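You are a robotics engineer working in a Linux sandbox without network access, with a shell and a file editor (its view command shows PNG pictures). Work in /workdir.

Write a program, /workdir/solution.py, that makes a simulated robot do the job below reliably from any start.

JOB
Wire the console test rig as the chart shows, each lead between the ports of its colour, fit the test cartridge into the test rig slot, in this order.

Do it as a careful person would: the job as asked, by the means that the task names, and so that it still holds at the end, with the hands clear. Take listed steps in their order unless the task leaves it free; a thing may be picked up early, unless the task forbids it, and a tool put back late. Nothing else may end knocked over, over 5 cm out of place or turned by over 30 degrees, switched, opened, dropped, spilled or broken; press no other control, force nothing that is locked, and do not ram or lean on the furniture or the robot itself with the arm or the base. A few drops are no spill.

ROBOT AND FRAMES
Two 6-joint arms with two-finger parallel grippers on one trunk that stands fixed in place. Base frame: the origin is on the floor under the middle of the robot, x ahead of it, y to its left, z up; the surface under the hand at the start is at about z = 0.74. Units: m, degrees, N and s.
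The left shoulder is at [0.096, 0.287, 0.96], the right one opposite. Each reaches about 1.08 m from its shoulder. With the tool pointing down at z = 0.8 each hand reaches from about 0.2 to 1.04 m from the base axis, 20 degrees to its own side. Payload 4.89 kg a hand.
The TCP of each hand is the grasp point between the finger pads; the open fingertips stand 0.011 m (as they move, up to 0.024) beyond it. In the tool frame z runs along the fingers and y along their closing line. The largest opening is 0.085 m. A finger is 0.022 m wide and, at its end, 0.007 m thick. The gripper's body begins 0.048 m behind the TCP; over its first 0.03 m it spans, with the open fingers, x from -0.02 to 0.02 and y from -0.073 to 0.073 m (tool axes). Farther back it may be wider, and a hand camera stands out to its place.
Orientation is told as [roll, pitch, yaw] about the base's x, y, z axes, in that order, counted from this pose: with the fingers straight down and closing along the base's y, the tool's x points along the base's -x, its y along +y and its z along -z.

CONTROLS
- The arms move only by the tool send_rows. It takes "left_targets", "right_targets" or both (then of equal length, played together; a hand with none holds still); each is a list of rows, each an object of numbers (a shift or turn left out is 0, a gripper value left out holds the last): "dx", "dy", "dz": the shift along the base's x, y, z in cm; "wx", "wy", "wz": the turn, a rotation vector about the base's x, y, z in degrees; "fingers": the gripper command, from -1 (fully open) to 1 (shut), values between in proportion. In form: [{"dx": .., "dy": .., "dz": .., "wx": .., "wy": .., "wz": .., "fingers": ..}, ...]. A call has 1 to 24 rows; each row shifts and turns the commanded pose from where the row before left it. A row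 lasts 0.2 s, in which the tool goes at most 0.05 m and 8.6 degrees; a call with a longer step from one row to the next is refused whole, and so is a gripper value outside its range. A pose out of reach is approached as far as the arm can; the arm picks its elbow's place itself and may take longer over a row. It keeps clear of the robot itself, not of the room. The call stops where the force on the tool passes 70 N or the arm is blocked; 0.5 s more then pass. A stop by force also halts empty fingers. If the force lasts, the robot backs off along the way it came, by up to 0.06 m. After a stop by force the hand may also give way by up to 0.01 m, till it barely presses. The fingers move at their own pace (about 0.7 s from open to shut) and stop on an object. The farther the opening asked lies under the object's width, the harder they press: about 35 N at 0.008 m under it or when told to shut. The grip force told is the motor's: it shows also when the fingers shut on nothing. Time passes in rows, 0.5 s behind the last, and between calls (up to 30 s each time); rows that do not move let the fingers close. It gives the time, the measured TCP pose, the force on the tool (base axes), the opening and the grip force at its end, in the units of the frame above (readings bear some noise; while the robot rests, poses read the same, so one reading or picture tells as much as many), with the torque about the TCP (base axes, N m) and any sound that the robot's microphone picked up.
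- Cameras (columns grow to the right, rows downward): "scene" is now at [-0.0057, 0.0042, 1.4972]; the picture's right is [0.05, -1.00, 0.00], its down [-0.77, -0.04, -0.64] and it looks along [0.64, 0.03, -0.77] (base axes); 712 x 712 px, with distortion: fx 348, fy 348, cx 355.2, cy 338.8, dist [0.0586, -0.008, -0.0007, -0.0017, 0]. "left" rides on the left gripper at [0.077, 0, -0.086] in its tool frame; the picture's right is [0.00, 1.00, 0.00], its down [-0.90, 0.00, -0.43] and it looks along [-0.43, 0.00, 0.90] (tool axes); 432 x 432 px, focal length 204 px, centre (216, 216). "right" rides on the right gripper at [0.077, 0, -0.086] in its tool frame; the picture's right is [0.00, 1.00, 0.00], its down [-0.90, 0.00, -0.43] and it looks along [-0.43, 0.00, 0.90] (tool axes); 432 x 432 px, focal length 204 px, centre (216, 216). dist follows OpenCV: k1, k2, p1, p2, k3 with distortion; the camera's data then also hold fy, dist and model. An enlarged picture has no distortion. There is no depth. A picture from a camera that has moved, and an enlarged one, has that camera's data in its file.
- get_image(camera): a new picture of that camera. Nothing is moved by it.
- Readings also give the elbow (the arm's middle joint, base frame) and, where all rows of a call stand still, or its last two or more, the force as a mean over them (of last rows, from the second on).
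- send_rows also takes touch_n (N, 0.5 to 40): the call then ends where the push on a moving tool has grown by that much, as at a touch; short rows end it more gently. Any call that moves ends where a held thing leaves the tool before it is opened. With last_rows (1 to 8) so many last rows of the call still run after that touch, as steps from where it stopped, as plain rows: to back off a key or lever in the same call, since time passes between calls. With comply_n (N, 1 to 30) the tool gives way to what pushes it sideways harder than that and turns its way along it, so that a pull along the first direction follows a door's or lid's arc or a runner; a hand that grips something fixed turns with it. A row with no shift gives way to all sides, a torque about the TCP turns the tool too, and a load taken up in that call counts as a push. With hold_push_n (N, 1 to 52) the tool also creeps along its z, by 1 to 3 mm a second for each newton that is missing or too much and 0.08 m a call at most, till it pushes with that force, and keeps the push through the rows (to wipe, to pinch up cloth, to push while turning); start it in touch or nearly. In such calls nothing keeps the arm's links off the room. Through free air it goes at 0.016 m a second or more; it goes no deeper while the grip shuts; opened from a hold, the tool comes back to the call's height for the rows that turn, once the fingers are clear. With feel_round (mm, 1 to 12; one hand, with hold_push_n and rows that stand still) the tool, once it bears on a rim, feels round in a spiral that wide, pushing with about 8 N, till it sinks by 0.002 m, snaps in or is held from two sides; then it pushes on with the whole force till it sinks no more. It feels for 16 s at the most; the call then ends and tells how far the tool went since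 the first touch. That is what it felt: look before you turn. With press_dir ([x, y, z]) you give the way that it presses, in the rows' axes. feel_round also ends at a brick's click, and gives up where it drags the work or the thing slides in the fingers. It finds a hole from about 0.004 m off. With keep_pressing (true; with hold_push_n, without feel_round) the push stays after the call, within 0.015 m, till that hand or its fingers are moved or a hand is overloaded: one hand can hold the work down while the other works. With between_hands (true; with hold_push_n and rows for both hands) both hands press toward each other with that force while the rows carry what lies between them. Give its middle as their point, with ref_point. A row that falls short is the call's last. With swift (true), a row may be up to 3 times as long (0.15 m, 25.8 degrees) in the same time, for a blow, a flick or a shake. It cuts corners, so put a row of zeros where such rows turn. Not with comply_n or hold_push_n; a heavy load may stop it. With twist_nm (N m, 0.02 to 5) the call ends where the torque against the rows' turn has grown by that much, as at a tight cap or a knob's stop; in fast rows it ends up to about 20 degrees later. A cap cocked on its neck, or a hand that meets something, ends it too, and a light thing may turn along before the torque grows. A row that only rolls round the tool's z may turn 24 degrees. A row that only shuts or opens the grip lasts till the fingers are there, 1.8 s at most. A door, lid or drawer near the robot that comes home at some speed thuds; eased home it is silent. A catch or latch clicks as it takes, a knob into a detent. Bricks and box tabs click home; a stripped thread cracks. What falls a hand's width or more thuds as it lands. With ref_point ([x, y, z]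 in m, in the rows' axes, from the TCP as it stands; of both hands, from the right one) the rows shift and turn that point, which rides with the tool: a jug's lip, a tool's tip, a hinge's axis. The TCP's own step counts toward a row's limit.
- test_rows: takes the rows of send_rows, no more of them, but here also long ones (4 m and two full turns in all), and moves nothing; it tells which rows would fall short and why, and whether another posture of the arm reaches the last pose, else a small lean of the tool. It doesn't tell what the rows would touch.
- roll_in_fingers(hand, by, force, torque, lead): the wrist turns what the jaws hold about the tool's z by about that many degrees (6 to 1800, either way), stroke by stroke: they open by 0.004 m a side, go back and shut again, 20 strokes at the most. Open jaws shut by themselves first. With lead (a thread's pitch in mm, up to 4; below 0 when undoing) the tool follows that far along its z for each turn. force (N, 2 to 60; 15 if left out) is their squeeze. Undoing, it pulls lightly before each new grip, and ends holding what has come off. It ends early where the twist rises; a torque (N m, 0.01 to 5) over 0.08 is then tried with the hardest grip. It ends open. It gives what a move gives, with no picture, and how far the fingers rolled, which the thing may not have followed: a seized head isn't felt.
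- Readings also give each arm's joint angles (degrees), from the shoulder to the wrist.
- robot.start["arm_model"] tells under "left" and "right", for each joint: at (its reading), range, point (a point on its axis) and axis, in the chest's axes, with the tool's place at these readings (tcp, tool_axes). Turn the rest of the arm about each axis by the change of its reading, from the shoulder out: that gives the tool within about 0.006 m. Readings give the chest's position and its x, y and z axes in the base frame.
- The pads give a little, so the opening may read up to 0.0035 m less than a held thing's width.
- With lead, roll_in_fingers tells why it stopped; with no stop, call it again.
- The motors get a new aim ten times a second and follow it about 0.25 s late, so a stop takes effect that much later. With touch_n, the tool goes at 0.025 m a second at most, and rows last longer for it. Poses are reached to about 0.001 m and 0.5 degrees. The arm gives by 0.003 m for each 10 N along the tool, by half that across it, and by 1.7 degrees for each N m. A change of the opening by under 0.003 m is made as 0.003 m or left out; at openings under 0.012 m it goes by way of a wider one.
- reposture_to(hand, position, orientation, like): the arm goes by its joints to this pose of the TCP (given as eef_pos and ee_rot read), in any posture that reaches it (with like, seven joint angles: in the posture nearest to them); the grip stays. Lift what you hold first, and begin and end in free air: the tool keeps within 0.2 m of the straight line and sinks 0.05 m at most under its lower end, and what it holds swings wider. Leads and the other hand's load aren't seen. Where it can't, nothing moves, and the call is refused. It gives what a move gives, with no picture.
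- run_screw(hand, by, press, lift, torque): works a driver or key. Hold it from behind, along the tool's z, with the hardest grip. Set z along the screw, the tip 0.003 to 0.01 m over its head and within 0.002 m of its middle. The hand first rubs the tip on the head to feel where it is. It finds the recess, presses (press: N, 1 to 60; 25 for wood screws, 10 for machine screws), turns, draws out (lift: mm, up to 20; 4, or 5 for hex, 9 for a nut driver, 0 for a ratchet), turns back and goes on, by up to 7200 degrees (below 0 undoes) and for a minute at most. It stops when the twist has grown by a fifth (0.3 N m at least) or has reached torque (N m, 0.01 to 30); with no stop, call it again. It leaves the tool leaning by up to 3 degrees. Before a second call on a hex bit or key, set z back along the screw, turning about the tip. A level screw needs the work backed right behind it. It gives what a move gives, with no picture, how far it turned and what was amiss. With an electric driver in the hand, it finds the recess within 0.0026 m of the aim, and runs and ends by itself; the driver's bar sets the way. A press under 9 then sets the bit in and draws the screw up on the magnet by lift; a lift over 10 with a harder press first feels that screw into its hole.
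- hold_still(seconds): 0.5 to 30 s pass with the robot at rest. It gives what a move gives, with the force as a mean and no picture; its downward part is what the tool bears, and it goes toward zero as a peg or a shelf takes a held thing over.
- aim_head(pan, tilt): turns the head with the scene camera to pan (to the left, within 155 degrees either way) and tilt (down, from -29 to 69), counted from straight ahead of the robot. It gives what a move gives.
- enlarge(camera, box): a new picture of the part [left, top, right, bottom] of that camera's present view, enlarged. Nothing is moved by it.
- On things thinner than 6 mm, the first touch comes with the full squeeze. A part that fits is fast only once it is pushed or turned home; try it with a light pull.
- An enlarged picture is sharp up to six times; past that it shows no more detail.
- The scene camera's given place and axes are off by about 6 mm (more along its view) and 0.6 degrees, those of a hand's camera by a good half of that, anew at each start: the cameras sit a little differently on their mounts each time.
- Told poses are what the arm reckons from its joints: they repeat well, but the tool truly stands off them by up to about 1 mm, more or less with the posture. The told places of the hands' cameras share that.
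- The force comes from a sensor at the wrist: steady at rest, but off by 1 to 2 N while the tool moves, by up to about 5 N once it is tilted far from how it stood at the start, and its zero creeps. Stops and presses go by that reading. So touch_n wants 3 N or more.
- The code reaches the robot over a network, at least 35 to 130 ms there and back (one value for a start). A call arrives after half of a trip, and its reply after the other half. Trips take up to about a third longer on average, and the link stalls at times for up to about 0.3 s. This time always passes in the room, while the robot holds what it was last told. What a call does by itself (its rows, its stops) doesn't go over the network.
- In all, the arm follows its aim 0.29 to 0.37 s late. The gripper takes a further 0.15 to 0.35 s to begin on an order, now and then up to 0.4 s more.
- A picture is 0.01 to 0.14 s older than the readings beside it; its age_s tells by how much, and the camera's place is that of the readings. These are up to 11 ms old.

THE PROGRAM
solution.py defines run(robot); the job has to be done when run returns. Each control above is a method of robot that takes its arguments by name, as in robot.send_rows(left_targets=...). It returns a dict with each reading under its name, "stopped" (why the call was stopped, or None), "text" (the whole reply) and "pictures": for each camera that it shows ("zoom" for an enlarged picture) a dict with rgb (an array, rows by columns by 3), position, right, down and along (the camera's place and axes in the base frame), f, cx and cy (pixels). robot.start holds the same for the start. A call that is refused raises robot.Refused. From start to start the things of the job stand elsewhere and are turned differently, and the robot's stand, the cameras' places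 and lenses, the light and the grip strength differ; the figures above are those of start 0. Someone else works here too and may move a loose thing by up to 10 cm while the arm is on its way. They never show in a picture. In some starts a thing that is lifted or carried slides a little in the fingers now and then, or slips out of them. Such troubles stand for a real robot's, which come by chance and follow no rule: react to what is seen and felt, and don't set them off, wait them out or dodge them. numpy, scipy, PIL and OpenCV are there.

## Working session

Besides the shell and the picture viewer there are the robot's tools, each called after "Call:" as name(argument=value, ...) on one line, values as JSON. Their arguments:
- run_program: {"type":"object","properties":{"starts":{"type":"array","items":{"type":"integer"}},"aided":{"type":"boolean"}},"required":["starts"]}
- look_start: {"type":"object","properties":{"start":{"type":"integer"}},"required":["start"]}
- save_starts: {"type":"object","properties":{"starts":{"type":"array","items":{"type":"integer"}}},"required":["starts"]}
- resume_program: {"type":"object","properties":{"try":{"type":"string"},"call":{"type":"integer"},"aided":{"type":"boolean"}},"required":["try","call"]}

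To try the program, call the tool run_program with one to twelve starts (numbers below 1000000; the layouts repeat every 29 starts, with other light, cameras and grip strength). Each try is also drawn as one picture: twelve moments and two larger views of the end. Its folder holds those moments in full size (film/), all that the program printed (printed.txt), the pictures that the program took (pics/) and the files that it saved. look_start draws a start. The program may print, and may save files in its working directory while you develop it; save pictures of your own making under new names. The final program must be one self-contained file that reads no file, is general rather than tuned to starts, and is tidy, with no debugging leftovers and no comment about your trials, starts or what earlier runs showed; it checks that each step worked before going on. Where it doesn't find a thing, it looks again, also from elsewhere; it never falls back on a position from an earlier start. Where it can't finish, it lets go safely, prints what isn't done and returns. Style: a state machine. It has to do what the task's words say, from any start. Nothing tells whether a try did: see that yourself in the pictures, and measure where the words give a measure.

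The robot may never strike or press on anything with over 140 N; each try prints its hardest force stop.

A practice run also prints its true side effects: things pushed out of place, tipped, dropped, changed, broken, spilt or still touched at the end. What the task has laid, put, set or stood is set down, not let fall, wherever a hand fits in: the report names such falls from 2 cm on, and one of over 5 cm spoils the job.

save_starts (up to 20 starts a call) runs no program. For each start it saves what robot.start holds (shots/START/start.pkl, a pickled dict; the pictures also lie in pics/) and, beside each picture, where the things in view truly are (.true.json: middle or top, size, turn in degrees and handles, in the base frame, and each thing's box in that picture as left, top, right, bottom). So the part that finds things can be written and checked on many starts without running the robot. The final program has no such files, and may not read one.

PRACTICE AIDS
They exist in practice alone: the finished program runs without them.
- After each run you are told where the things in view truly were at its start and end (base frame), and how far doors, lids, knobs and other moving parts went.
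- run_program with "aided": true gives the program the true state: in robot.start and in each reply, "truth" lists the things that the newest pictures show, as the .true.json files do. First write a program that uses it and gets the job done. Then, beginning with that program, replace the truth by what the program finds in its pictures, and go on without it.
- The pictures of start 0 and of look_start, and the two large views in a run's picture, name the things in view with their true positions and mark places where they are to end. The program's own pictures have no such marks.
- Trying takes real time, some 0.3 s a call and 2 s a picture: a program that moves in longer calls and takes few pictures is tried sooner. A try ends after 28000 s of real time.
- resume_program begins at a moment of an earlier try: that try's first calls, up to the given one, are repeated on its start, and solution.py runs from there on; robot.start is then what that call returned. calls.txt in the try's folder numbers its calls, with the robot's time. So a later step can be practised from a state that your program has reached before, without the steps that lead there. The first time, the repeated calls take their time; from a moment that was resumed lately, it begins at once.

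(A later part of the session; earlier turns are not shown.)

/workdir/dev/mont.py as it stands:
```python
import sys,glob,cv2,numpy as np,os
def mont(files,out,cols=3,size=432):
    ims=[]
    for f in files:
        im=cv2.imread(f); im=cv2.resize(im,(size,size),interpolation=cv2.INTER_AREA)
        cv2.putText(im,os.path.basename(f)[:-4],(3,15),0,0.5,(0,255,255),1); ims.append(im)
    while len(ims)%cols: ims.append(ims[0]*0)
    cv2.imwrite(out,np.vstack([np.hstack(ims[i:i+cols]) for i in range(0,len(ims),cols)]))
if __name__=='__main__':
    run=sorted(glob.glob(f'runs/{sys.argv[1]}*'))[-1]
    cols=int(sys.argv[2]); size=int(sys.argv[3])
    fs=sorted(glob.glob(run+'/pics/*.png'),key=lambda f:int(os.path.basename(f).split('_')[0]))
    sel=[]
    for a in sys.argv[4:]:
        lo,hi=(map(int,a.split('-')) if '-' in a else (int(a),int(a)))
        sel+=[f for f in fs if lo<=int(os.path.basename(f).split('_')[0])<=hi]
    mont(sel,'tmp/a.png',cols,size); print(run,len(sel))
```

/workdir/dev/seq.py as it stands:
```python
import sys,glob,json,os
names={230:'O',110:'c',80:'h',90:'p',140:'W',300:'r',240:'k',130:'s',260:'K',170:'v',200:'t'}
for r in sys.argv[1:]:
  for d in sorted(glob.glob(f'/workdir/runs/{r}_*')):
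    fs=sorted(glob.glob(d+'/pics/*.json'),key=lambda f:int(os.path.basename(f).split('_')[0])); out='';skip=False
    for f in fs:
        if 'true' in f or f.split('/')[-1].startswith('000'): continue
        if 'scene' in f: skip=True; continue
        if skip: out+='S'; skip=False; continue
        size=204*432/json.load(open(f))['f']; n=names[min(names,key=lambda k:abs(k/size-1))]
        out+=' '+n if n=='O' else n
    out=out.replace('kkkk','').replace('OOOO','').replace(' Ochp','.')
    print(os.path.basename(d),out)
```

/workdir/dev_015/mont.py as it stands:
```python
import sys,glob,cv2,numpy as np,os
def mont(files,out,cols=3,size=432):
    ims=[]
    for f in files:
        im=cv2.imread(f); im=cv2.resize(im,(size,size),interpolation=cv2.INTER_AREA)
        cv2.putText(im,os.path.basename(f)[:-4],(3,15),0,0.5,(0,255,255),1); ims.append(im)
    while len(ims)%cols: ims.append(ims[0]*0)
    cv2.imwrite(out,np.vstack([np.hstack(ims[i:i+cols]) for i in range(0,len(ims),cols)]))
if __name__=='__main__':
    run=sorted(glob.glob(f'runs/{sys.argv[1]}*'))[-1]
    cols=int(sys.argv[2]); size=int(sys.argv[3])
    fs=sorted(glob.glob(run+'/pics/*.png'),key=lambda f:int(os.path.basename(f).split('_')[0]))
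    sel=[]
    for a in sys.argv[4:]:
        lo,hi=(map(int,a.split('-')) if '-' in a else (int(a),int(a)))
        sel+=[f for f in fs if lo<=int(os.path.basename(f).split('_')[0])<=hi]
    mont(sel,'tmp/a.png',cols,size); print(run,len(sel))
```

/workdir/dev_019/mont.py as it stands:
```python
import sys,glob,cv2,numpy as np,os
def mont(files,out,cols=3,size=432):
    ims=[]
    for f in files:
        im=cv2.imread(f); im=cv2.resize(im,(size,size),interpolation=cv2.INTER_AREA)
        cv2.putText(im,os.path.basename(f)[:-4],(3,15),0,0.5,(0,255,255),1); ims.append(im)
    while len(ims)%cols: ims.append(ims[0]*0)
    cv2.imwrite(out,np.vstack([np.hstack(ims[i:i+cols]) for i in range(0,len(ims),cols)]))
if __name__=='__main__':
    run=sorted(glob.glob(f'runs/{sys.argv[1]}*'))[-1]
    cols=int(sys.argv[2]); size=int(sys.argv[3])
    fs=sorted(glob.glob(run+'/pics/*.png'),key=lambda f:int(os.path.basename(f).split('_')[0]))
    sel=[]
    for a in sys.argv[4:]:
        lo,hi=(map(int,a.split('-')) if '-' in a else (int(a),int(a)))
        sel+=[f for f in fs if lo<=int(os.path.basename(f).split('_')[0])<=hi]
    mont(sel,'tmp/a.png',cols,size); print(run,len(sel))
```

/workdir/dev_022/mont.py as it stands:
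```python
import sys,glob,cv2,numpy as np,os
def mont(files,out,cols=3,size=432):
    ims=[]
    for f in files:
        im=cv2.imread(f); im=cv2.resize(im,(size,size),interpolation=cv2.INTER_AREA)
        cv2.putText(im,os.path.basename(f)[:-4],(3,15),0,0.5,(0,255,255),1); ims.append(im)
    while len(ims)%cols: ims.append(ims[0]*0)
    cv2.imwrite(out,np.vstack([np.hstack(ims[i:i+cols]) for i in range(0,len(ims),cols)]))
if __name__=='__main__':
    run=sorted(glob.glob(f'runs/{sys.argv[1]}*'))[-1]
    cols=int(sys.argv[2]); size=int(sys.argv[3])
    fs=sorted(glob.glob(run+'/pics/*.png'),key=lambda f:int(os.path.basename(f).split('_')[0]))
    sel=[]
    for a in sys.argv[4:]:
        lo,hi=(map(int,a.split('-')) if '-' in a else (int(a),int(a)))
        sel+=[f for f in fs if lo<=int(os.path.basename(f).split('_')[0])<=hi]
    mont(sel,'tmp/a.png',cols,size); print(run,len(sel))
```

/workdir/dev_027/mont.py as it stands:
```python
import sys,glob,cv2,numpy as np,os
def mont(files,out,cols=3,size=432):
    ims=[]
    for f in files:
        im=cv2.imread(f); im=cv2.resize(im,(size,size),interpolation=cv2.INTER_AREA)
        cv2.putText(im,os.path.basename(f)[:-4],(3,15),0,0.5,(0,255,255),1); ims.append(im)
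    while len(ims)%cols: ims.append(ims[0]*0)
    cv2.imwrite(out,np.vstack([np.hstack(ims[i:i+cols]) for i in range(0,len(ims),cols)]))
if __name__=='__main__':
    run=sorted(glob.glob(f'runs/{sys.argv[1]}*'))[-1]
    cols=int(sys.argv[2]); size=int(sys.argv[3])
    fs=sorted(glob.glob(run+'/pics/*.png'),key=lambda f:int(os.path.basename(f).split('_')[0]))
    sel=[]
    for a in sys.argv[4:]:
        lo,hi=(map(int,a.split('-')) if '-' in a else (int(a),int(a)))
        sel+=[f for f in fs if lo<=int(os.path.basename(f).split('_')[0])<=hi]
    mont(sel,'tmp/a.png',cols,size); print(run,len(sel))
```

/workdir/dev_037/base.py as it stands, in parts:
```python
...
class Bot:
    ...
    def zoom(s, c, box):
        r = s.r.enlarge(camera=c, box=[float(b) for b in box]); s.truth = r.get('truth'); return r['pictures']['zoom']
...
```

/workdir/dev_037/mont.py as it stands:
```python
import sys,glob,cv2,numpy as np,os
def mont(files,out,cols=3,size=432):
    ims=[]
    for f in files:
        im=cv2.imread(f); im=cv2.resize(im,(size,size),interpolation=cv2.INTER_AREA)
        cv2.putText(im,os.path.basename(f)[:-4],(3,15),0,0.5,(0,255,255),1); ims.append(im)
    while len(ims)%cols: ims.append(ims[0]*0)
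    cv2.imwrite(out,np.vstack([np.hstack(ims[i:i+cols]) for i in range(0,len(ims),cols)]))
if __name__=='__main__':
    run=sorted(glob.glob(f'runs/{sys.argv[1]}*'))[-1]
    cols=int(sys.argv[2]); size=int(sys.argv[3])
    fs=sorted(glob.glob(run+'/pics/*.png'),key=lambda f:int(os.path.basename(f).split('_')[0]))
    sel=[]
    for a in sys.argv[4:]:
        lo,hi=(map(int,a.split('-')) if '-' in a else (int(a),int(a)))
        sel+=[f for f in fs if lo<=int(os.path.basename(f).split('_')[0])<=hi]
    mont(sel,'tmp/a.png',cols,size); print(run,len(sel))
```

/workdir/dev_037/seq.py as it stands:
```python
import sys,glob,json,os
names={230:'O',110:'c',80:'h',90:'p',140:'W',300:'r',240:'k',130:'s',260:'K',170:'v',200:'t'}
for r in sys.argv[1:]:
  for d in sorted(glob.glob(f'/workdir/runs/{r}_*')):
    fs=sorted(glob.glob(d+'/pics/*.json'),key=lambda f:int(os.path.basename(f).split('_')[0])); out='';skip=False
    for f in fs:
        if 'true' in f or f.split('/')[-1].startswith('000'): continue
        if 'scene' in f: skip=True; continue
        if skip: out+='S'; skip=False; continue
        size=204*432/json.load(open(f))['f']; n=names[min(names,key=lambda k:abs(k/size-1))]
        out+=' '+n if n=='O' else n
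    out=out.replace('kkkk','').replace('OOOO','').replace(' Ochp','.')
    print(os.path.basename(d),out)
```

View /workdir/tmp/b.png

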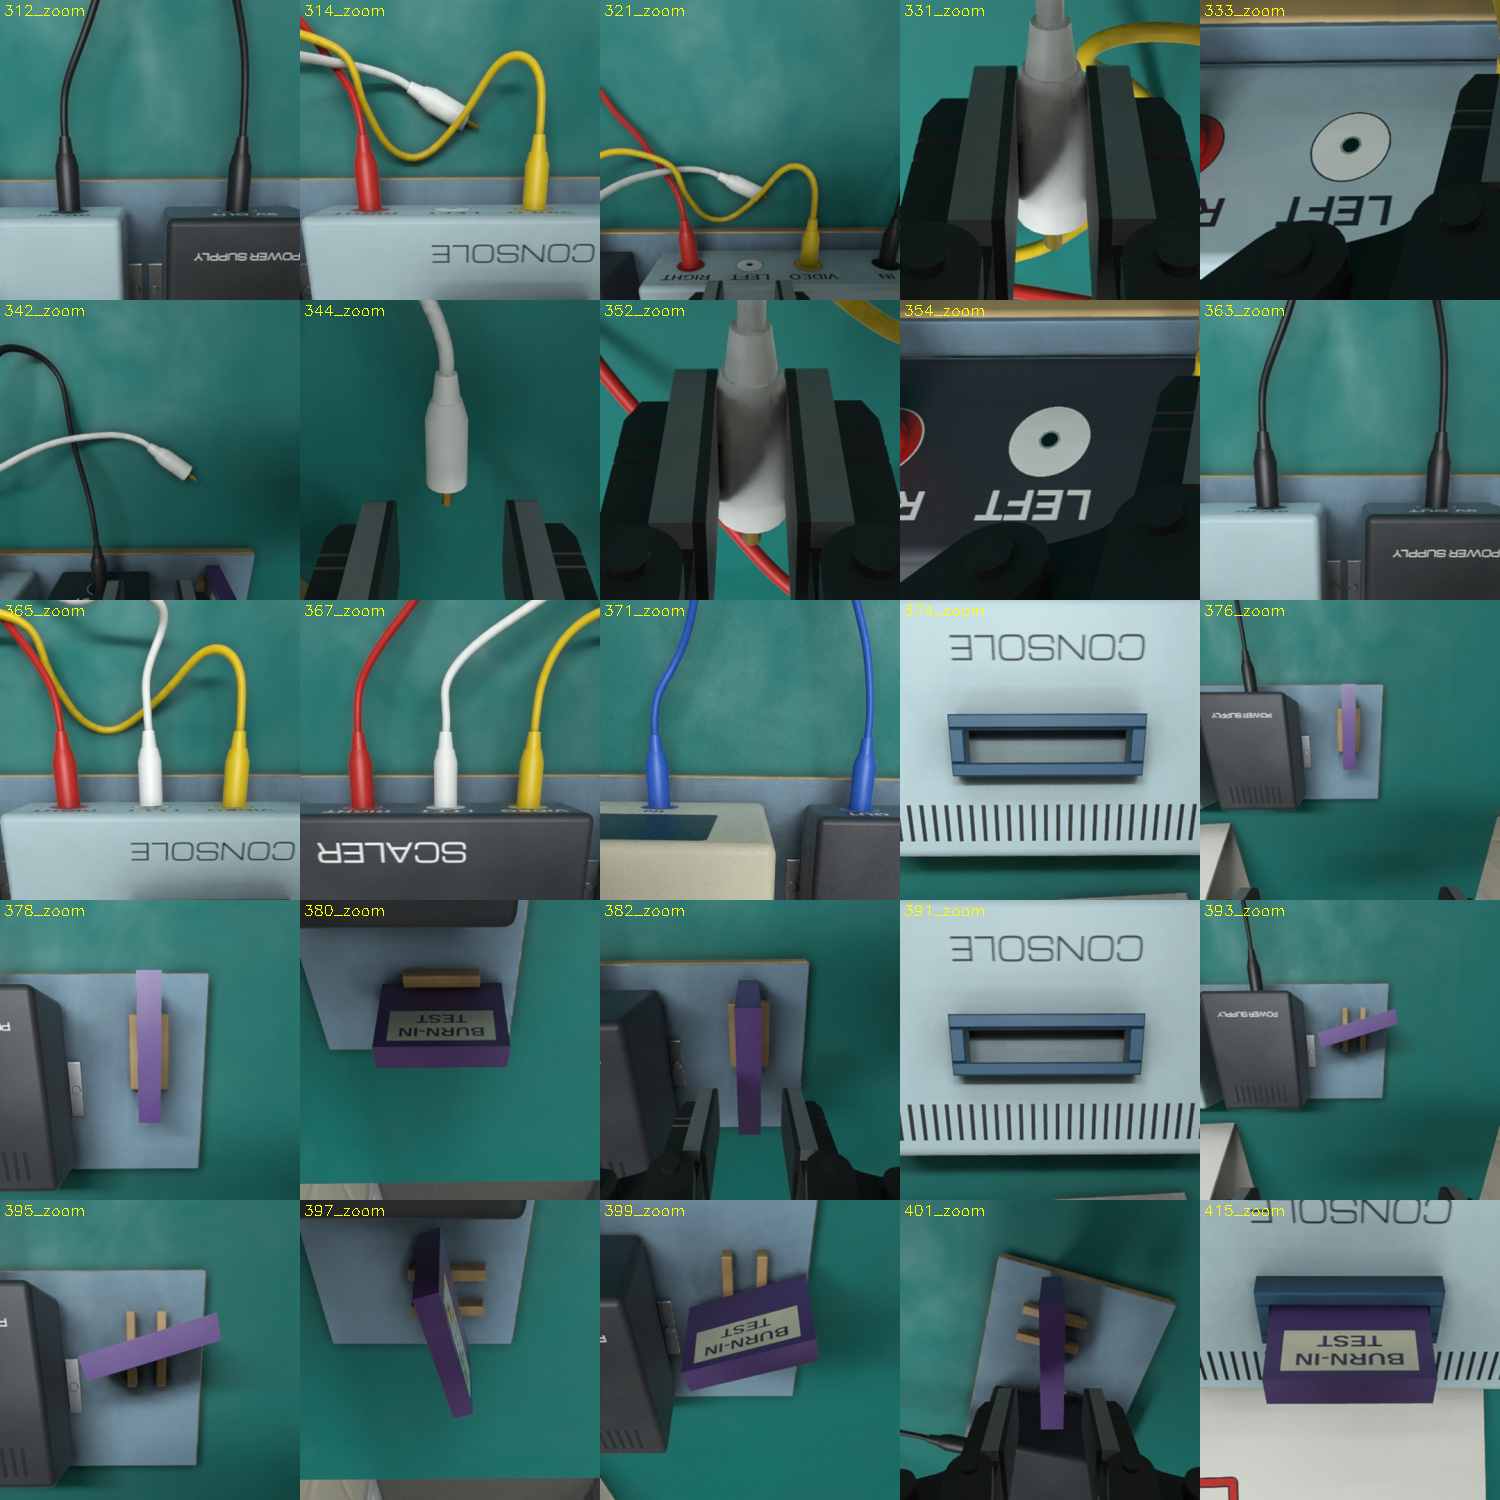

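View /workdir/tmp/a.png

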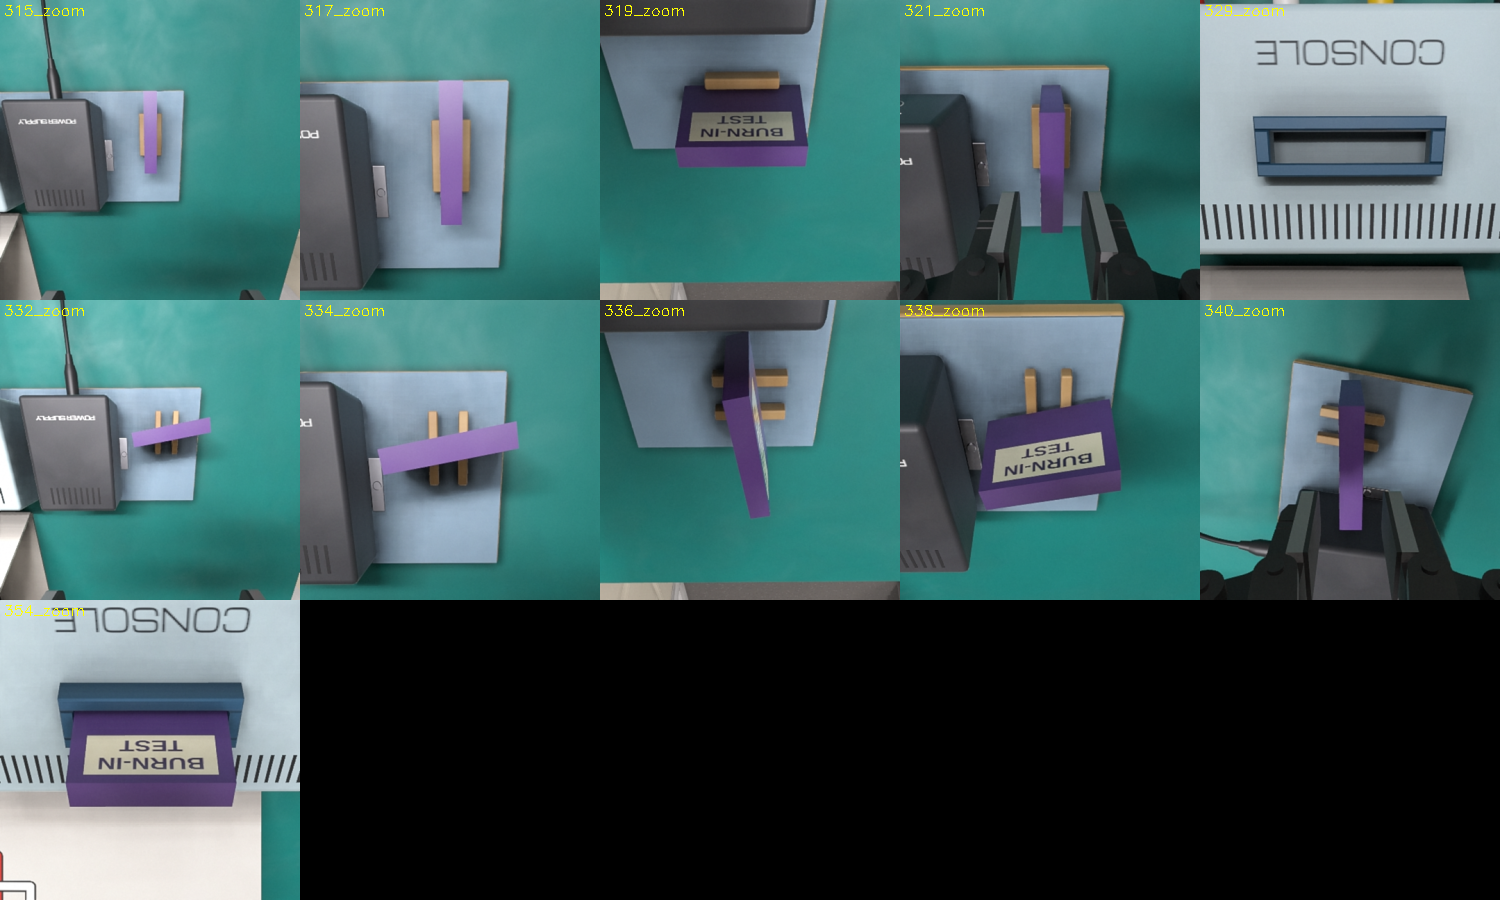

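Call:
run_program(starts=[720,721,722,723,724,725,727,734,736,738,741,746])

```text
start 720: the program ran to its end; ended at 540 s after 302 calls; force stops 0; side effects: none; picture: runs/039_start720/film.png
truly, at the start (base frame, m): patch lead middle [0.514, 0.382, 0.743]; power plug middle [0.607, 0.401, 0.746], turned -91.0 degrees; power plug middle [0.607, 0.359, 0.746], turned -91.0 degrees; patch lead middle [0.506, 0.451, 0.743]; phono plug middle [0.598, 0.472, 0.746], turned -90.0 degrees; phono plug middle [0.598, 0.43, 0.746], turned -90.0 degrees; patch lead middle [0.775, 0.351, 0.743]; phono plug middle [0.868, 0.363, 0.746], turned -92.0 degrees; phono plug middle [0.866, 0.321, 0.746], turned -92.0 degrees; patch lead middle [0.506, -0.58, 0.748]; phono plug middle [0.597, -0.576, 0.746], turned -95.0 degrees; phono plug middle [0.594, -0.618, 0.746], turned -95.0 degrees; patch lead middle [0.434, -0.587, 0.743]; monitor plug middle [0.529, -0.565, 0.746], turned -89.0 degrees; monitor plug middle [0.53, -0.607, 0.746], turned -89.0 degrees; test cartridge middle [0.663, 0.296, 0.785], turned -2.0 degrees
truly, at the end (base frame, m): patch lead middle [0.526, 0.16, 0.762]; power plug middle [0.616, 0.202, 0.784], turned -92.0 degrees; power plug middle [0.613, 0.11, 0.783], turned -92.0 degrees; patch lead middle [0.539, -0.123, 0.77]; phono plug middle [0.602, -0.212, 0.784], turned -94.0 degrees; phono plug middle [0.608, -0.04, 0.784], turned -90.0 degrees; patch lead middle [0.53, -0.032, 0.763]; phono plug middle [0.611, 0.05, 0.784], turned -91.0 degrees; phono plug middle [0.605, -0.122, 0.784], turned -93.0 degrees; patch lead middle [0.566, -0.063, 0.767]; phono plug middle [0.603, -0.167, 0.784], turned -92.0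 degrees; phono plug middle [0.609, 0.006, 0.784], turned -94.0 degrees; patch lead middle [0.511, -0.32, 0.763]; monitor plug middle [0.602, -0.267, 0.784], turned -92.0 degrees; monitor plug middle [0.598, -0.379, 0.784], turned -92.0 degrees; test cartridge middle [0.679, 0.033, 0.847], turned -92.0 degrees
Done: the rig is wired and the cartridge is fitted.

start 721: the program ran to its end; ended at 499 s after 282 calls; force stops 0; side effects: none; picture: runs/039_start721/film.png
truly, at the start (base frame, m): patch lead middle [0.471, 0.437, 0.743]; power plug middle [0.556, 0.483, 0.746], turned -75.0 degrees; power plug middle [0.567, 0.442, 0.746], turned -75.0 degrees; patch lead middle [0.553, 0.561, 0.743]; phono plug middle [0.647, 0.575, 0.746], turned -94.0 degrees; phono plug middle [0.644, 0.533, 0.746], turned -94.0 degrees; patch lead middle [0.854, 0.433, 0.743]; phono plug middle [0.944, 0.404, 0.746], turned -120.0 degrees; phono plug middle [0.923, 0.368, 0.746], turned -120.0 degrees; patch lead middle [0.493, -0.493, 0.743]; phono plug middle [0.588, -0.484, 0.746], turned -97.0 degrees; phono plug middle [0.582, -0.526, 0.746], turned -97.0 degrees; patch lead middle [0.63, -0.552, 0.743]; monitor plug middle [0.723, -0.518, 0.746], turned -87.0 degrees; monitor plug middle [0.726, -0.56, 0.746], turned -87.0 degrees; test cartridge middle [0.7, 0.373, 0.785], turned -3.0 degrees
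truly, at the end (base frame, m): patch lead middle [0.56, 0.24, 0.762]; power plug middle [0.651, 0.28, 0.784], turned -94.0 degrees; power plug middle [0.645, 0.189, 0.783], turned -94.0 degrees; patch lead middle [0.553, -0.043, 0.763]; phono plug middle [0.636, 0.039, 0.784], turned -93.0 degrees; phono plug middle [0.626, -0.134, 0.784], turned -94.0 degrees; patch lead middle [0.556, 0.041, 0.77]; phono plug middle [0.642, 0.128, 0.784], turned -93.0 degrees; phono plug middle [0.631, -0.044, 0.784], turned -93.0 degrees; patch lead middle [0.558, 0.01, 0.775]; phono plug middle [0.628, -0.089, 0.783], turned -95.0 degrees; phono plug middle [0.639, 0.084, 0.783], turned -97.0 degrees; patch lead middle [0.532, -0.231, 0.776]; monitor plug middle [0.618, -0.301, 0.784], turned -94.0 degrees; monitor plug middle [0.625, -0.188, 0.784], turned 87.0 degrees; test cartridge middle [0.709, 0.109, 0.847], turned -93.0 degrees
Done: the rig is wired and the cartridge is fitted.

start 722: the program ran to its end; ended at 483 s after 281 calls; force stops 0; side effects: none; picture: runs/039_start722/film.png
truly, at the start (base frame, m): patch lead middle [0.497, 0.442, 0.743]; power plug middle [0.593, 0.44, 0.746], turned -101.0 degrees; power plug middle [0.583, 0.403, 0.746], turned -104.0 degrees; patch lead middle [0.506, 0.505, 0.743]; phono plug middle [0.599, 0.52, 0.746], turned -92.0 degrees; phono plug middle [0.598, 0.482, 0.746], turned -95.0 degrees; patch lead middle [0.687, 0.454, 0.743]; phono plug middle [0.782, 0.446, 0.746], turned -108.0 degrees; phono plug middle [0.769, 0.406, 0.746], turned -108.0 degrees; patch lead middle [0.397, -0.489, 0.741]; phono plug middle [0.49, -0.514, 0.746], turned -117.0 degrees; phono plug middle [0.471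, -0.551, 0.746], turned -117.0 degrees; patch lead middle [0.586, -0.624, 0.743]; monitor plug middle [0.682, -0.604, 0.746], turned -90.0 degrees; monitor plug middle [0.682, -0.646, 0.746], turned -90.0 degrees; test cartridge middle [0.636, 0.326, 0.785], turned 1.0 degrees
truly, at the end (base frame, m): patch lead middle [0.507, 0.182, 0.761]; power plug middle [0.595, 0.23, 0.783], turned -89.0 degrees; power plug middle [0.596, 0.138, 0.783], turned -89.0 degrees; patch lead middle [0.523, -0.099, 0.763]; phono plug middle [0.599, -0.012, 0.784], turned -88.0 degrees; phono plug middle [0.603, -0.184, 0.784], turned -90.0 degrees; patch lead middle [0.519, -0.015, 0.769]; phono plug middle [0.597, 0.078, 0.784], turned -88.0 degrees; phono plug middle [0.601, -0.095, 0.784], turned -89.0 degrees; patch lead middle [0.525, -0.047, 0.775]; phono plug middle [0.602, -0.139, 0.783], turned -90.0 degrees; phono plug middle [0.598, 0.034, 0.783], turned -92.0 degrees; patch lead middle [0.517, -0.291, 0.779]; monitor plug middle [0.608, -0.351, 0.784], turned -89.0 degrees; monitor plug middle [0.606, -0.239, 0.784], turned 92.0 degrees; test cartridge middle [0.667, 0.065, 0.847], turned -88.0 degrees
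Done: the rig is wired and the cartridge is fitted.

start 723: the program ran to its end; ended at 520 s after 283 calls; force stops 0; side effects: none; picture: runs/039_start723/film.png
truly, at the start (base frame, m): patch lead middle [0.401, 0.317, 0.742]; power plug middle [0.466, 0.387, 0.746], turned -56.0 degrees; power plug middle [0.489, 0.352, 0.746], turned -56.0 degrees; patch lead middle [0.506, 0.451, 0.743]; phono plug middle [0.598, 0.472, 0.746], turned -90.0 degrees; phono plug middle [0.598, 0.43, 0.746], turned -90.0 degrees; patch lead middle [0.733, 0.333, 0.743]; phono plug middle [0.8, 0.309, 0.746], turned -89.0 degrees; phono plug middle [0.801, 0.267, 0.746], turned -89.0 degrees; patch lead middle [0.534, -0.645, 0.743]; phono plug middle [0.624, -0.612, 0.746], turned -83.0 degrees; phono plug middle [0.629, -0.654, 0.746], turned -83.0 degrees; patch lead middle [0.603, -0.648, 0.744]; monitor plug middle [0.693, -0.605, 0.746], turned -82.0 degrees; monitor plug middle [0.699, -0.647, 0.746], turned -82.0 degrees; test cartridge middle [0.644, 0.293, 0.785], turned -4.0 degrees
truly, at the end (base frame, m): patch lead middle [0.503, 0.162, 0.762]; power plug middle [0.594, 0.201, 0.784], turned -94.0 degrees; power plug middle [0.588, 0.11, 0.783], turned -94.0 degrees; patch lead middle [0.493, -0.121, 0.762]; phono plug middle [0.577, -0.04, 0.784], turned -94.0 degrees; phono plug middle [0.564, -0.212, 0.784], turned -95.0 degrees; patch lead middle [0.503, -0.021, 0.766]; phono plug middle [0.583, 0.049, 0.784], turned -94.0 degrees; phono plug middle [0.571, -0.123, 0.784], turned -94.0 degrees; patch lead middle [0.539, -0.08, 0.778]; phono plug middle [0.567, -0.168, 0.783], turned -94.0 degrees; phono plug middle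 [0.58, 0.005, 0.783], turned -97.0 degrees; patch lead middle [0.472, -0.311, 0.769]; monitor plug middle [0.555, -0.379, 0.784], turned -95.0 degrees; monitor plug middle [0.563, -0.267, 0.784], turned 86.0 degrees; test cartridge middle [0.651, 0.03, 0.847], turned -94.0 degrees
Done: the rig is wired and the cartridge is fitted.

start 724: the program ran to its end; ended at 544 s after 302 calls; force stops 0; side effects: none; picture: runs/039_start724/film.png
truly, at the start (base frame, m): patch lead middle [0.55, 0.623, 0.741]; power plug middle [0.641, 0.592, 0.746], turned -118.0 degrees; power plug middle [0.619, 0.557, 0.746], turned -122.0 degrees; patch lead middle [0.642, 0.65, 0.743]; phono plug middle [0.734, 0.674, 0.746], turned -88.0 degrees; phono plug middle [0.736, 0.632, 0.746], turned -88.0 degrees; patch lead middle [0.963, 0.57, 0.743]; phono plug middle [1.053, 0.601, 0.746], turned -84.0 degrees; patch lead middle [0.579, -0.422, 0.743]; phono plug middle [0.662, -0.373, 0.746], turned -72.0 degrees; phono plug middle [0.675, -0.413, 0.746], turned -72.0 degrees; patch lead middle [0.765, -0.445, 0.743]; monitor plug middle [0.858, -0.413, 0.746], turned -83.0 degrees; monitor plug middle [0.863, -0.454, 0.746], turned -83.0 degrees; test cartridge middle [0.792, 0.497, 0.785], turned -1.0 degrees; test rig slot middle [0.814, 0.235, 0.823], turned -91.0 degrees
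truly, at the end (base frame, m): patch lead middle [0.69, 0.378, 0.767]; power plug middle [0.747, 0.311, 0.783], turned -91.0 degrees; power plug middle [0.748, 0.402, 0.784], turned -90.0 degrees; patch lead middle [0.666, 0.075, 0.763]; phono plug middle [0.745, 0.16, 0.784], turned -90.0 degrees; phono plug middle [0.743, -0.012, 0.784], turned -92.0 degrees; patch lead middle [0.665, 0.164, 0.766]; phono plug middle [0.746, 0.25, 0.784], turned -90.0 degrees; phono plug middle [0.744, 0.078, 0.784], turned -92.0 degrees; patch lead middle [0.713, 0.118, 0.779]; phono plug middle [0.744, 0.032, 0.784], turned -91.0 degrees; phono plug middle [0.745, 0.206, 0.784], turned -92.0 degrees; patch lead middle [0.655, -0.116, 0.776]; monitor plug middle [0.744, -0.179, 0.784], turned -91.0 degrees; monitor plug middle [0.745, -0.067, 0.784], turned 90.0 degrees; test cartridge middle [0.815, 0.235, 0.847], turned -90.0 degrees
Done: the rig is wired and the cartridge is fitted.

start 725: the program ran to its end; ended at 665 s after 368 calls; force stops 0; side effects: none; picture: runs/039_start725/film.png
truly, at the start (base frame, m): patch lead middle [0.655, 0.533, 0.743]; power plug middle [0.749, 0.554, 0.746], turned -90.0 degrees; power plug middle [0.749, 0.512, 0.746], turned -90.0 degrees; patch lead middle [0.656, 0.601, 0.743]; phono plug middle [0.748, 0.622, 0.746], turned -90.0 degrees; phono plug middle [0.748, 0.58, 0.746], turned -90.0 degrees; patch lead middle [0.795, 0.581, 0.746]; phono plug middle [0.848, 0.573, 0.746], turned -125.0 degrees; phono plug middle [0.824, 0.539, 0.746], turned -125.0 degrees; patch lead middle [0.583, -0.475, 0.743]; phono plug middle [0.659, -0.417, 0.746], turned -65.0 degrees; phono plug middle [0.677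, -0.455, 0.746], turned -65.0 degrees; patch lead middle [0.756, -0.552, 0.743]; monitor plug middle [0.84, -0.502, 0.746], turned -72.0 degrees; monitor plug middle [0.854, -0.542, 0.746], turned -72.0 degrees; test cartridge middle [0.818, 0.417, 0.785], turned -1.0 degrees
truly, at the end (base frame, m): patch lead middle [0.684, 0.278, 0.761]; power plug middle [0.772, 0.323, 0.783], turned -92.0 degrees; power plug middle [0.773, 0.231, 0.784], turned -91.0 degrees; patch lead middle [0.719, 0.007, 0.764]; phono plug middle [0.769, -0.092, 0.784], turned -91.0 degrees; phono plug middle [0.771, 0.081, 0.784], turned -92.0 degrees; patch lead middle [0.728, 0.076, 0.785]; phono plug middle [0.772, 0.17, 0.784], turned -87.0 degrees; phono plug middle [0.77, -0.001, 0.784], turned 87.0 degrees; patch lead middle [0.7, 0.04, 0.795]; phono plug middle [0.769, -0.047, 0.783], turned -90.0 degrees; phono plug middle [0.771, 0.126, 0.783], turned -93.0 degrees; patch lead middle [0.679, -0.196, 0.779]; monitor plug middle [0.769, -0.259, 0.784], turned -91.0 degrees; monitor plug middle [0.771, -0.146, 0.784], turned 90.0 degrees; test cartridge middle [0.841, 0.155, 0.847], turned -91.0 degrees
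Done: the rig is wired and the cartridge is fitted.

start 727: the program ran to its end; ended at 542 s after 312 calls; force stops 0; side effects: none; picture: runs/039_start727/film.png
truly, at the start (base frame, m): patch lead middle [0.597, 0.512, 0.743]; power plug middle [0.688, 0.541, 0.746], turned -85.0 degrees; power plug middle [0.692, 0.499, 0.746], turned -85.0 degrees; patch lead middle [0.606, 0.604, 0.743]; phono plug middle [0.698, 0.628, 0.746], turned -88.0 degrees; phono plug middle [0.7, 0.586, 0.746], turned -88.0 degrees; patch lead middle [0.896, 0.516, 0.743]; phono plug middle [0.991, 0.516, 0.746], turned -103.0 degrees; phono plug middle [0.982, 0.475, 0.746], turned -103.0 degrees; patch lead middle [0.551, -0.465, 0.743]; phono plug middle [0.644, -0.442, 0.746], turned -88.0 degrees; phono plug middle [0.645, -0.483, 0.746], turned -88.0 degrees; patch lead middle [0.713, -0.468, 0.743]; monitor plug middle [0.807, -0.444, 0.746], turned -118.0 degrees; monitor plug middle [0.787, -0.481, 0.746], turned -118.0 degrees; test cartridge middle [0.733, 0.428, 0.785], turned 0.0 degrees
truly, at the end (base frame, m): patch lead middle [0.639, 0.309, 0.765]; power plug middle [0.689, 0.241, 0.783], turned -91.0 degrees; power plug middle [0.689, 0.333, 0.784], turned -90.0 degrees; patch lead middle [0.61, 0.005, 0.762]; phono plug middle [0.688, 0.091, 0.784], turned -89.0 degrees; phono plug middle [0.688, -0.082, 0.784], turned -91.0 degrees; patch lead middle [0.609, 0.094, 0.766]; phono plug middle [0.689, 0.181, 0.784], turned -89.0 degrees; phono plug middle [0.688, 0.008, 0.784], turned -91.0 degrees; patch lead middle [0.651, 0.049, 0.776]; phono plug middle [0.688, -0.037, 0.783], turned -90.0 degrees; phono plug middle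 [0.688, 0.136, 0.784], turned -92.0 degrees; patch lead middle [0.606, -0.213, 0.764]; monitor plug middle [0.69, -0.136, 0.784], turned -90.0 degrees; monitor plug middle [0.69, -0.249, 0.784], turned -91.0 degrees; test cartridge middle [0.757, 0.165, 0.847], turned -90.0 degrees
Done: the rig is wired and the cartridge is fitted.

start 734: the program ran to its end; ended at 574 s after 330 calls; force stops 0; side effects: none; picture: runs/039_start734/film.png
truly, at the start (base frame, m): patch lead middle [0.518, 0.452, 0.745]; power plug middle [0.608, 0.483, 0.746], turned -86.0 degrees; power plug middle [0.611, 0.441, 0.746], turned -86.0 degrees; patch lead middle [0.444, 0.469, 0.743]; phono plug middle [0.539, 0.475, 0.746], turned -99.0 degrees; phono plug middle [0.533, 0.434, 0.746], turned -99.0 degrees; patch lead middle [0.791, 0.382, 0.743]; phono plug middle [0.873, 0.411, 0.746], turned -69.0 degrees; phono plug middle [0.888, 0.372, 0.746], turned -69.0 degrees; patch lead middle [0.527, -0.549, 0.743]; phono plug middle [0.622, -0.538, 0.746], turned -96.0 degrees; phono plug middle [0.617, -0.58, 0.746], turned -97.0 degrees; patch lead middle [0.587, -0.578, 0.744]; monitor plug middle [0.685, -0.586, 0.746], turned -108.0 degrees; monitor plug middle [0.672, -0.626, 0.746], turned -107.0 degrees; test cartridge middle [0.663, 0.334, 0.785], turned -6.0 degrees
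truly, at the end (base frame, m): patch lead middle [0.519, 0.206, 0.763]; power plug middle [0.611, 0.244, 0.784], turned -96.0 degrees; power plug middle [0.601, 0.153, 0.784], turned -96.0 degrees; patch lead middle [0.498, -0.073, 0.762]; phono plug middle [0.585, 0.003, 0.784], turned -95.0 degrees; phono plug middle [0.567, -0.168, 0.784], turned -97.0 degrees; patch lead middle [0.52, 0.013, 0.774]; phono plug middle [0.576, -0.078, 0.784], turned -98.0 degrees; phono plug middle [0.594, 0.093, 0.784], turned -95.0 degrees; patch lead middle [0.501, -0.027, 0.777]; phono plug middle [0.571, -0.123, 0.784], turned -97.0 degrees; phono plug middle [0.59, 0.048, 0.784], turned 85.0 degrees; patch lead middle [0.519, -0.259, 0.761]; monitor plug middle [0.552, -0.335, 0.784], turned -96.0 degrees; monitor plug middle [0.563, -0.222, 0.784], turned -97.0 degrees; test cartridge middle [0.661, 0.071, 0.848], turned -96.0 degrees
Done: the rig is wired and the cartridge is fitted.

start 736: the program ran to its end; ended at 560 s after 326 calls; force stops 0; side effects: none; picture: runs/039_start736/film.png
truly, at the start (base frame, m): patch lead middle [0.478, 0.557, 0.745]; power plug middle [0.559, 0.62, 0.746], turned -62.0 degrees; power plug middle [0.574, 0.555, 0.746], turned -75.0 degrees; patch lead middle [0.545, 0.613, 0.743]; phono plug middle [0.638, 0.629, 0.746], turned -94.0 degrees; phono plug middle [0.637, 0.587, 0.746], turned -91.0 degrees; patch lead middle [0.771, 0.462, 0.747]; phono plug middle [0.821, 0.459, 0.746], turned -60.0 degrees; phono plug middle [0.842, 0.423, 0.746], turned -60.0 degrees; patch lead middle [0.454, -0.459, 0.743]; phono plug middle [0.541, -0.419, 0.746], turned -75.0 degrees; phono plug middle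 [0.548, -0.459, 0.746], turned -80.0 degrees; patch lead middle [0.465, -0.523, 0.743]; monitor plug middle [0.561, -0.511, 0.746], turned -94.0 degrees; monitor plug middle [0.559, -0.552, 0.746], turned -95.0 degrees; test cartridge middle [0.666, 0.445, 0.785], turned -4.0 degrees
truly, at the end (base frame, m): patch lead middle [0.525, 0.313, 0.763]; power plug middle [0.617, 0.353, 0.784], turned -93.0 degrees; power plug middle [0.611, 0.262, 0.784], turned -94.0 degrees; patch lead middle [0.518, 0.03, 0.763]; phono plug middle [0.601, 0.111, 0.784], turned -93.0 degrees; phono plug middle [0.59, -0.061, 0.784], turned -95.0 degrees; patch lead middle [0.576, 0.131, 0.799]; phono plug middle [0.596, 0.029, 0.784], turned -94.0 degrees; phono plug middle [0.607, 0.201, 0.784], turned -93.0 degrees; patch lead middle [0.572, 0.077, 0.79]; phono plug middle [0.593, -0.016, 0.784], turned -94.0 degrees; phono plug middle [0.604, 0.157, 0.783], turned 98.0 degrees; patch lead middle [0.495, -0.161, 0.782]; monitor plug middle [0.582, -0.228, 0.784], turned -94.0 degrees; monitor plug middle [0.589, -0.115, 0.784], turned 89.0 degrees; test cartridge middle [0.674, 0.182, 0.847], turned -94.0 degrees
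Done: the rig is wired and the cartridge is fitted.

start 738: the program ran to its end; ended at 480 s after 281 calls; force stops 0; side effects: none; picture: runs/039_start738/film.png
truly, at the start (base frame, m): patch lead middle [0.533, 0.498, 0.743]; power plug middle [0.629, 0.502, 0.746], turned -100.0 degrees; power plug middle [0.621, 0.46, 0.746], turned -100.0 degrees; patch lead middle [0.538, 0.556, 0.743]; phono plug middle [0.631, 0.578, 0.746], turned -90.0 degrees; phono plug middle [0.631, 0.536, 0.746], turned -90.0 degrees; patch lead middle [0.799, 0.467, 0.743]; phono plug middle [0.879, 0.515, 0.746], turned -69.0 degrees; phono plug middle [0.895, 0.475, 0.746], turned -69.0 degrees; patch lead middle [0.566, -0.544, 0.743]; phono plug middle [0.655, -0.509, 0.746], turned -81.0 degrees; phono plug middle [0.661, -0.551, 0.746], turned -81.0 degrees; patch lead middle [0.642, -0.539, 0.744]; monitor plug middle [0.739, -0.514, 0.746], turned -99.0 degrees; monitor plug middle [0.733, -0.555, 0.746], turned -99.0 degrees; test cartridge middle [0.687, 0.392, 0.785], turned 2.0 degrees
truly, at the end (base frame, m): patch lead middle [0.561, 0.246, 0.762]; power plug middle [0.648, 0.295, 0.784], turned -88.0 degrees; power plug middle [0.651, 0.203, 0.783], turned -88.0 degrees; patch lead middle [0.581, -0.036, 0.764]; phono plug middle [0.657, 0.053, 0.784], turned -87.0 degrees; phono plug middle [0.663, -0.119, 0.784], turned -89.0 degrees; patch lead middle [0.576, 0.048, 0.77]; phono plug middle [0.653, 0.142, 0.783], turned -86.0 degrees; phono plug middle [0.66, -0.03, 0.784], turned -88.0 degrees; patch lead middle [0.581, 0.018, 0.773]; phono plug middle [0.662, -0.074, 0.783], turned -89.0 degrees; phono plug middle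 [0.655, 0.098, 0.783], turned 104.0 degrees; patch lead middle [0.582, -0.223, 0.772]; monitor plug middle [0.672, -0.286, 0.784], turned -88.0 degrees; monitor plug middle [0.668, -0.174, 0.784], turned 92.0 degrees; test cartridge middle [0.723, 0.131, 0.847], turned -88.0 degrees
Done: the rig is wired and the cartridge is fitted.

start 741: the program ran to its end; ended at 565 s after 302 calls; force stops 0; side effects: none; picture: runs/039_start741/film.png
truly, at the start (base frame, m): patch lead middle [0.63, 0.471, 0.743]; power plug middle [0.721, 0.5, 0.746], turned -85.0 degrees; power plug middle [0.725, 0.458, 0.746], turned -85.0 degrees; patch lead middle [0.606, 0.551, 0.743]; phono plug middle [0.698, 0.572, 0.746], turned -90.0 degrees; phono plug middle [0.698, 0.53, 0.746], turned -90.0 degrees; patch lead middle [0.912, 0.33, 0.743]; phono plug middle [0.986, 0.39, 0.746], turned -64.0 degrees; phono plug middle [1.004, 0.352, 0.746], turned -64.0 degrees; patch lead middle [0.612, -0.544, 0.743]; phono plug middle [0.707, -0.534, 0.746], turned -96.0 degrees; phono plug middle [0.702, -0.576, 0.746], turned -96.0 degrees; patch lead middle [0.689, -0.592, 0.744]; monitor plug middle [0.778, -0.562, 0.746], turned -76.0 degrees; monitor plug middle [0.788, -0.603, 0.746], turned -76.0 degrees; test cartridge middle [0.746, 0.391, 0.785], turned -1.0 degrees
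truly, at the end (base frame, m): patch lead middle [0.612, 0.258, 0.772]; power plug middle [0.701, 0.205, 0.783], turned -91.0 degrees; power plug middle [0.702, 0.297, 0.784], turned 89.0 degrees; patch lead middle [0.619, -0.031, 0.764]; phono plug middle [0.699, 0.054, 0.784], turned -89.0 degrees; phono plug middle [0.697, -0.118, 0.784], turned -92.0 degrees; patch lead middle [0.622, 0.061, 0.786]; phono plug middle [0.698, -0.028, 0.783], turned -91.0 degrees; phono plug middle [0.7, 0.145, 0.783], turned -96.0 degrees; patch lead middle [0.618, 0.018, 0.784]; phono plug middle [0.698, -0.073, 0.784], turned -91.0 degrees; phono plug middle [0.699, 0.099, 0.784], turned 91.0 degrees; patch lead middle [0.608, -0.224, 0.781]; monitor plug middle [0.698, -0.285, 0.784], turned -91.0 degrees; monitor plug middle [0.699, -0.172, 0.784], turned 90.0 degrees; test cartridge middle [0.769, 0.129, 0.847], turned -91.0 degrees
Done: the rig is wired and the cartridge is fitted.

start 746: the program ran to its end; ended at 476 s after 281 calls; force stops 0; side effects: none; picture: runs/039_start746/film.png
truly, at the start (base frame, m): patch lead middle [0.443, 0.415, 0.743]; power plug middle [0.533, 0.448, 0.746], turned -83.0 degrees; power plug middle [0.538, 0.406, 0.746], turned -83.0 degrees; patch lead middle [0.332, 0.491, 0.74]; phono plug middle [0.424, 0.515, 0.746], turned -88.0 degrees; phono plug middle [0.426, 0.473, 0.746], turned -88.0 degrees; patch lead middle [0.588, 0.451, 0.743]; phono plug middle [0.667, 0.485, 0.746], turned -80.0 degrees; phono plug middle [0.674, 0.443, 0.746], turned -80.0 degrees; patch lead middle [0.42, -0.533, 0.743]; phono plug middle [0.515, -0.528, 0.746], turned -100.0 degrees; phono plug middle [0.508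, -0.569, 0.746], turned -100.0 degrees; patch lead middle [0.535, -0.521, 0.743]; monitor plug middle [0.633, -0.52, 0.746], turned -101.0 degrees; monitor plug middle [0.624, -0.561, 0.746], turned -101.0 degrees; test cartridge middle [0.583, 0.334, 0.785], turned 1.0 degrees
truly, at the end (base frame, m): patch lead middle [0.49, 0.211, 0.765]; power plug middle [0.545, 0.146, 0.784], turned -89.0 degrees; power plug middle [0.543, 0.237, 0.784], turned -88.0 degrees; patch lead middle [0.484, -0.092, 0.774]; phono plug middle [0.553, -0.177, 0.784], turned -90.0 degrees; phono plug middle [0.548, -0.005, 0.784], turned -87.0 degrees; patch lead middle [0.471, -0.004, 0.766]; phono plug middle [0.546, 0.085, 0.783], turned -87.0 degrees; phono plug middle [0.55, -0.087, 0.784], turned -90.0 degrees; patch lead middle [0.47, -0.048, 0.762]; phono plug middle [0.547, 0.04, 0.784], turned -87.0 degrees; phono plug middle [0.551, -0.132, 0.784], turned -90.0 degrees; patch lead middle [0.467, -0.295, 0.782]; monitor plug middle [0.559, -0.344, 0.784], turned 90.0 degrees; monitor plug middle [0.556, -0.231, 0.784], turned -88.0 degrees; test cartridge middle [0.615, 0.072, 0.847], turned -88.0 degrees
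Done: the rig is wired and the cartridge is fitted.
```

```bash
cd /workdir; python3 dev/seq.py 037 039; ls runs/039_start725; ls runs/039_start725/pics | grep zoom.png | tail -34 | tr '\n' ' '
```

```text
037_start696 SrrSSS..... Ohp.hp. OSSS...WWWWWKvvts
037_start697 SrrSSS..........WWWWWKvvts
037_start698 SrrSSS.......hp...WWWWWKvvvvts
037_start699 SrrSSS..........WWWWWKvvts
037_start700 SrrSSS..........WWWWWKvvtss
037_start701 SrrSSS O. Ohp.........WWWWWKvvts
037_start702 SrrSSS..........WWWWWKvvts
037_start703 SrrSSS O. Ohp.........WWWWWKvvts
037_start704 SrrSSS..........WWWWWKvvts
037_start705 SrrSSS.. O........WWWWWKvvts
037_start706 SrrSSS. O OSSS.........WWWWWKvvts
037_start707 SrrSSS.. O....hp..hphp...WWWWWKvvts
039_start720 SrrSSS O. Ohp.........WWWWWKvvts
039_start721 SrrSSS..........WWWWWKvvts
039_start722 SrrSSS..........WWWWWKvvts
039_start723 SrrSSS..........WWWWWKvvts
039_start724 SrrSSS....... O...WWWWWKvvtWKvvts
039_start725 SrrSSS... Ohp.... OSSS Ohp OSSS Ohp OSSS...WWWWWKvvts
039_start727 SrrSSS..... Ohp. OSSS O....WWWWWKvvts
039_start734 SrrSSS.hp OSSS Ohphp. O........WWWWWKvvts
039_start736 SrrSSS.. O......hphp...WWWWWKvvts
039_start738 SrrSSS..........WWWWWKvvts
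039_start741 SrrSSS....... Ohp...WWWWWKvvts
039_start746 SrrSSS O..........WWWWWKvvts
calls.txt
film
film.png
pics
printed.txt
solution.py
265_zoom.png 274_zoom.png 278_zoom.png 280_zoom.png 282_zoom.png 284_zoom.png 294_zoom.png 296_zoom.png 305_zoom.png 309_zoom.png 311_zoom.png 313_zoom.png 315_zoom.png 317_zoom.png 324_zoom.png 326_zoom.png 336_zoom.png 338_zoom.png 348_zoom.png 350_zoom.png 359_zoom.png 362_zoom.png 369_zoom.png 371_zoom.png 380_zoom.png 382_zoom.png 385_zoom.png 388_zoom.png 391_zoom.png 393_zoom.png 395_zoom.png 397_zoom.png 399_zoom.png 413_zoom.png 
```

```bash
cd /workdir && python3 dev/mont.py 039_start725 5 300 278-413 && cp tmp/a.png tmp/b.png && python3 - <<'P'
import cv2,numpy as np
a=cv2.imread('runs/039_start725/pics/380_zoom.png'); 
import glob
fs=sorted(glob.glob('runs/037_start696/pics/*zoom.png'))
print(fs[-12:])
b=cv2.imread(fs[-10])
cv2.imwrite('tmp/c.png',np.hstack([cv2.resize(x,None,fx=1.6,fy=1.6,interpolation=cv2.INTER_CUBIC) for x in (a,b)]))
P
```

```text
runs/039_start725 37
['runs/037_start696/pics/317_zoom.png', 'runs/037_start696/pics/319_zoom.png', 'runs/037_start696/pics/329_zoom.png', 'runs/037_start696/pics/331_zoom.png', 'runs/037_start696/pics/333_zoom.png', 'runs/037_start696/pics/336_zoom.png', 'runs/037_start696/pics/340_zoom.png', 'runs/037_start696/pics/342_zoom.png', 'runs/037_start696/pics/344_zoom.png', 'runs/037_start696/pics/346_zoom.png', 'runs/037_start696/pics/348_zoom.png', 'runs/037_start696/pics/363_zoom.png']
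```

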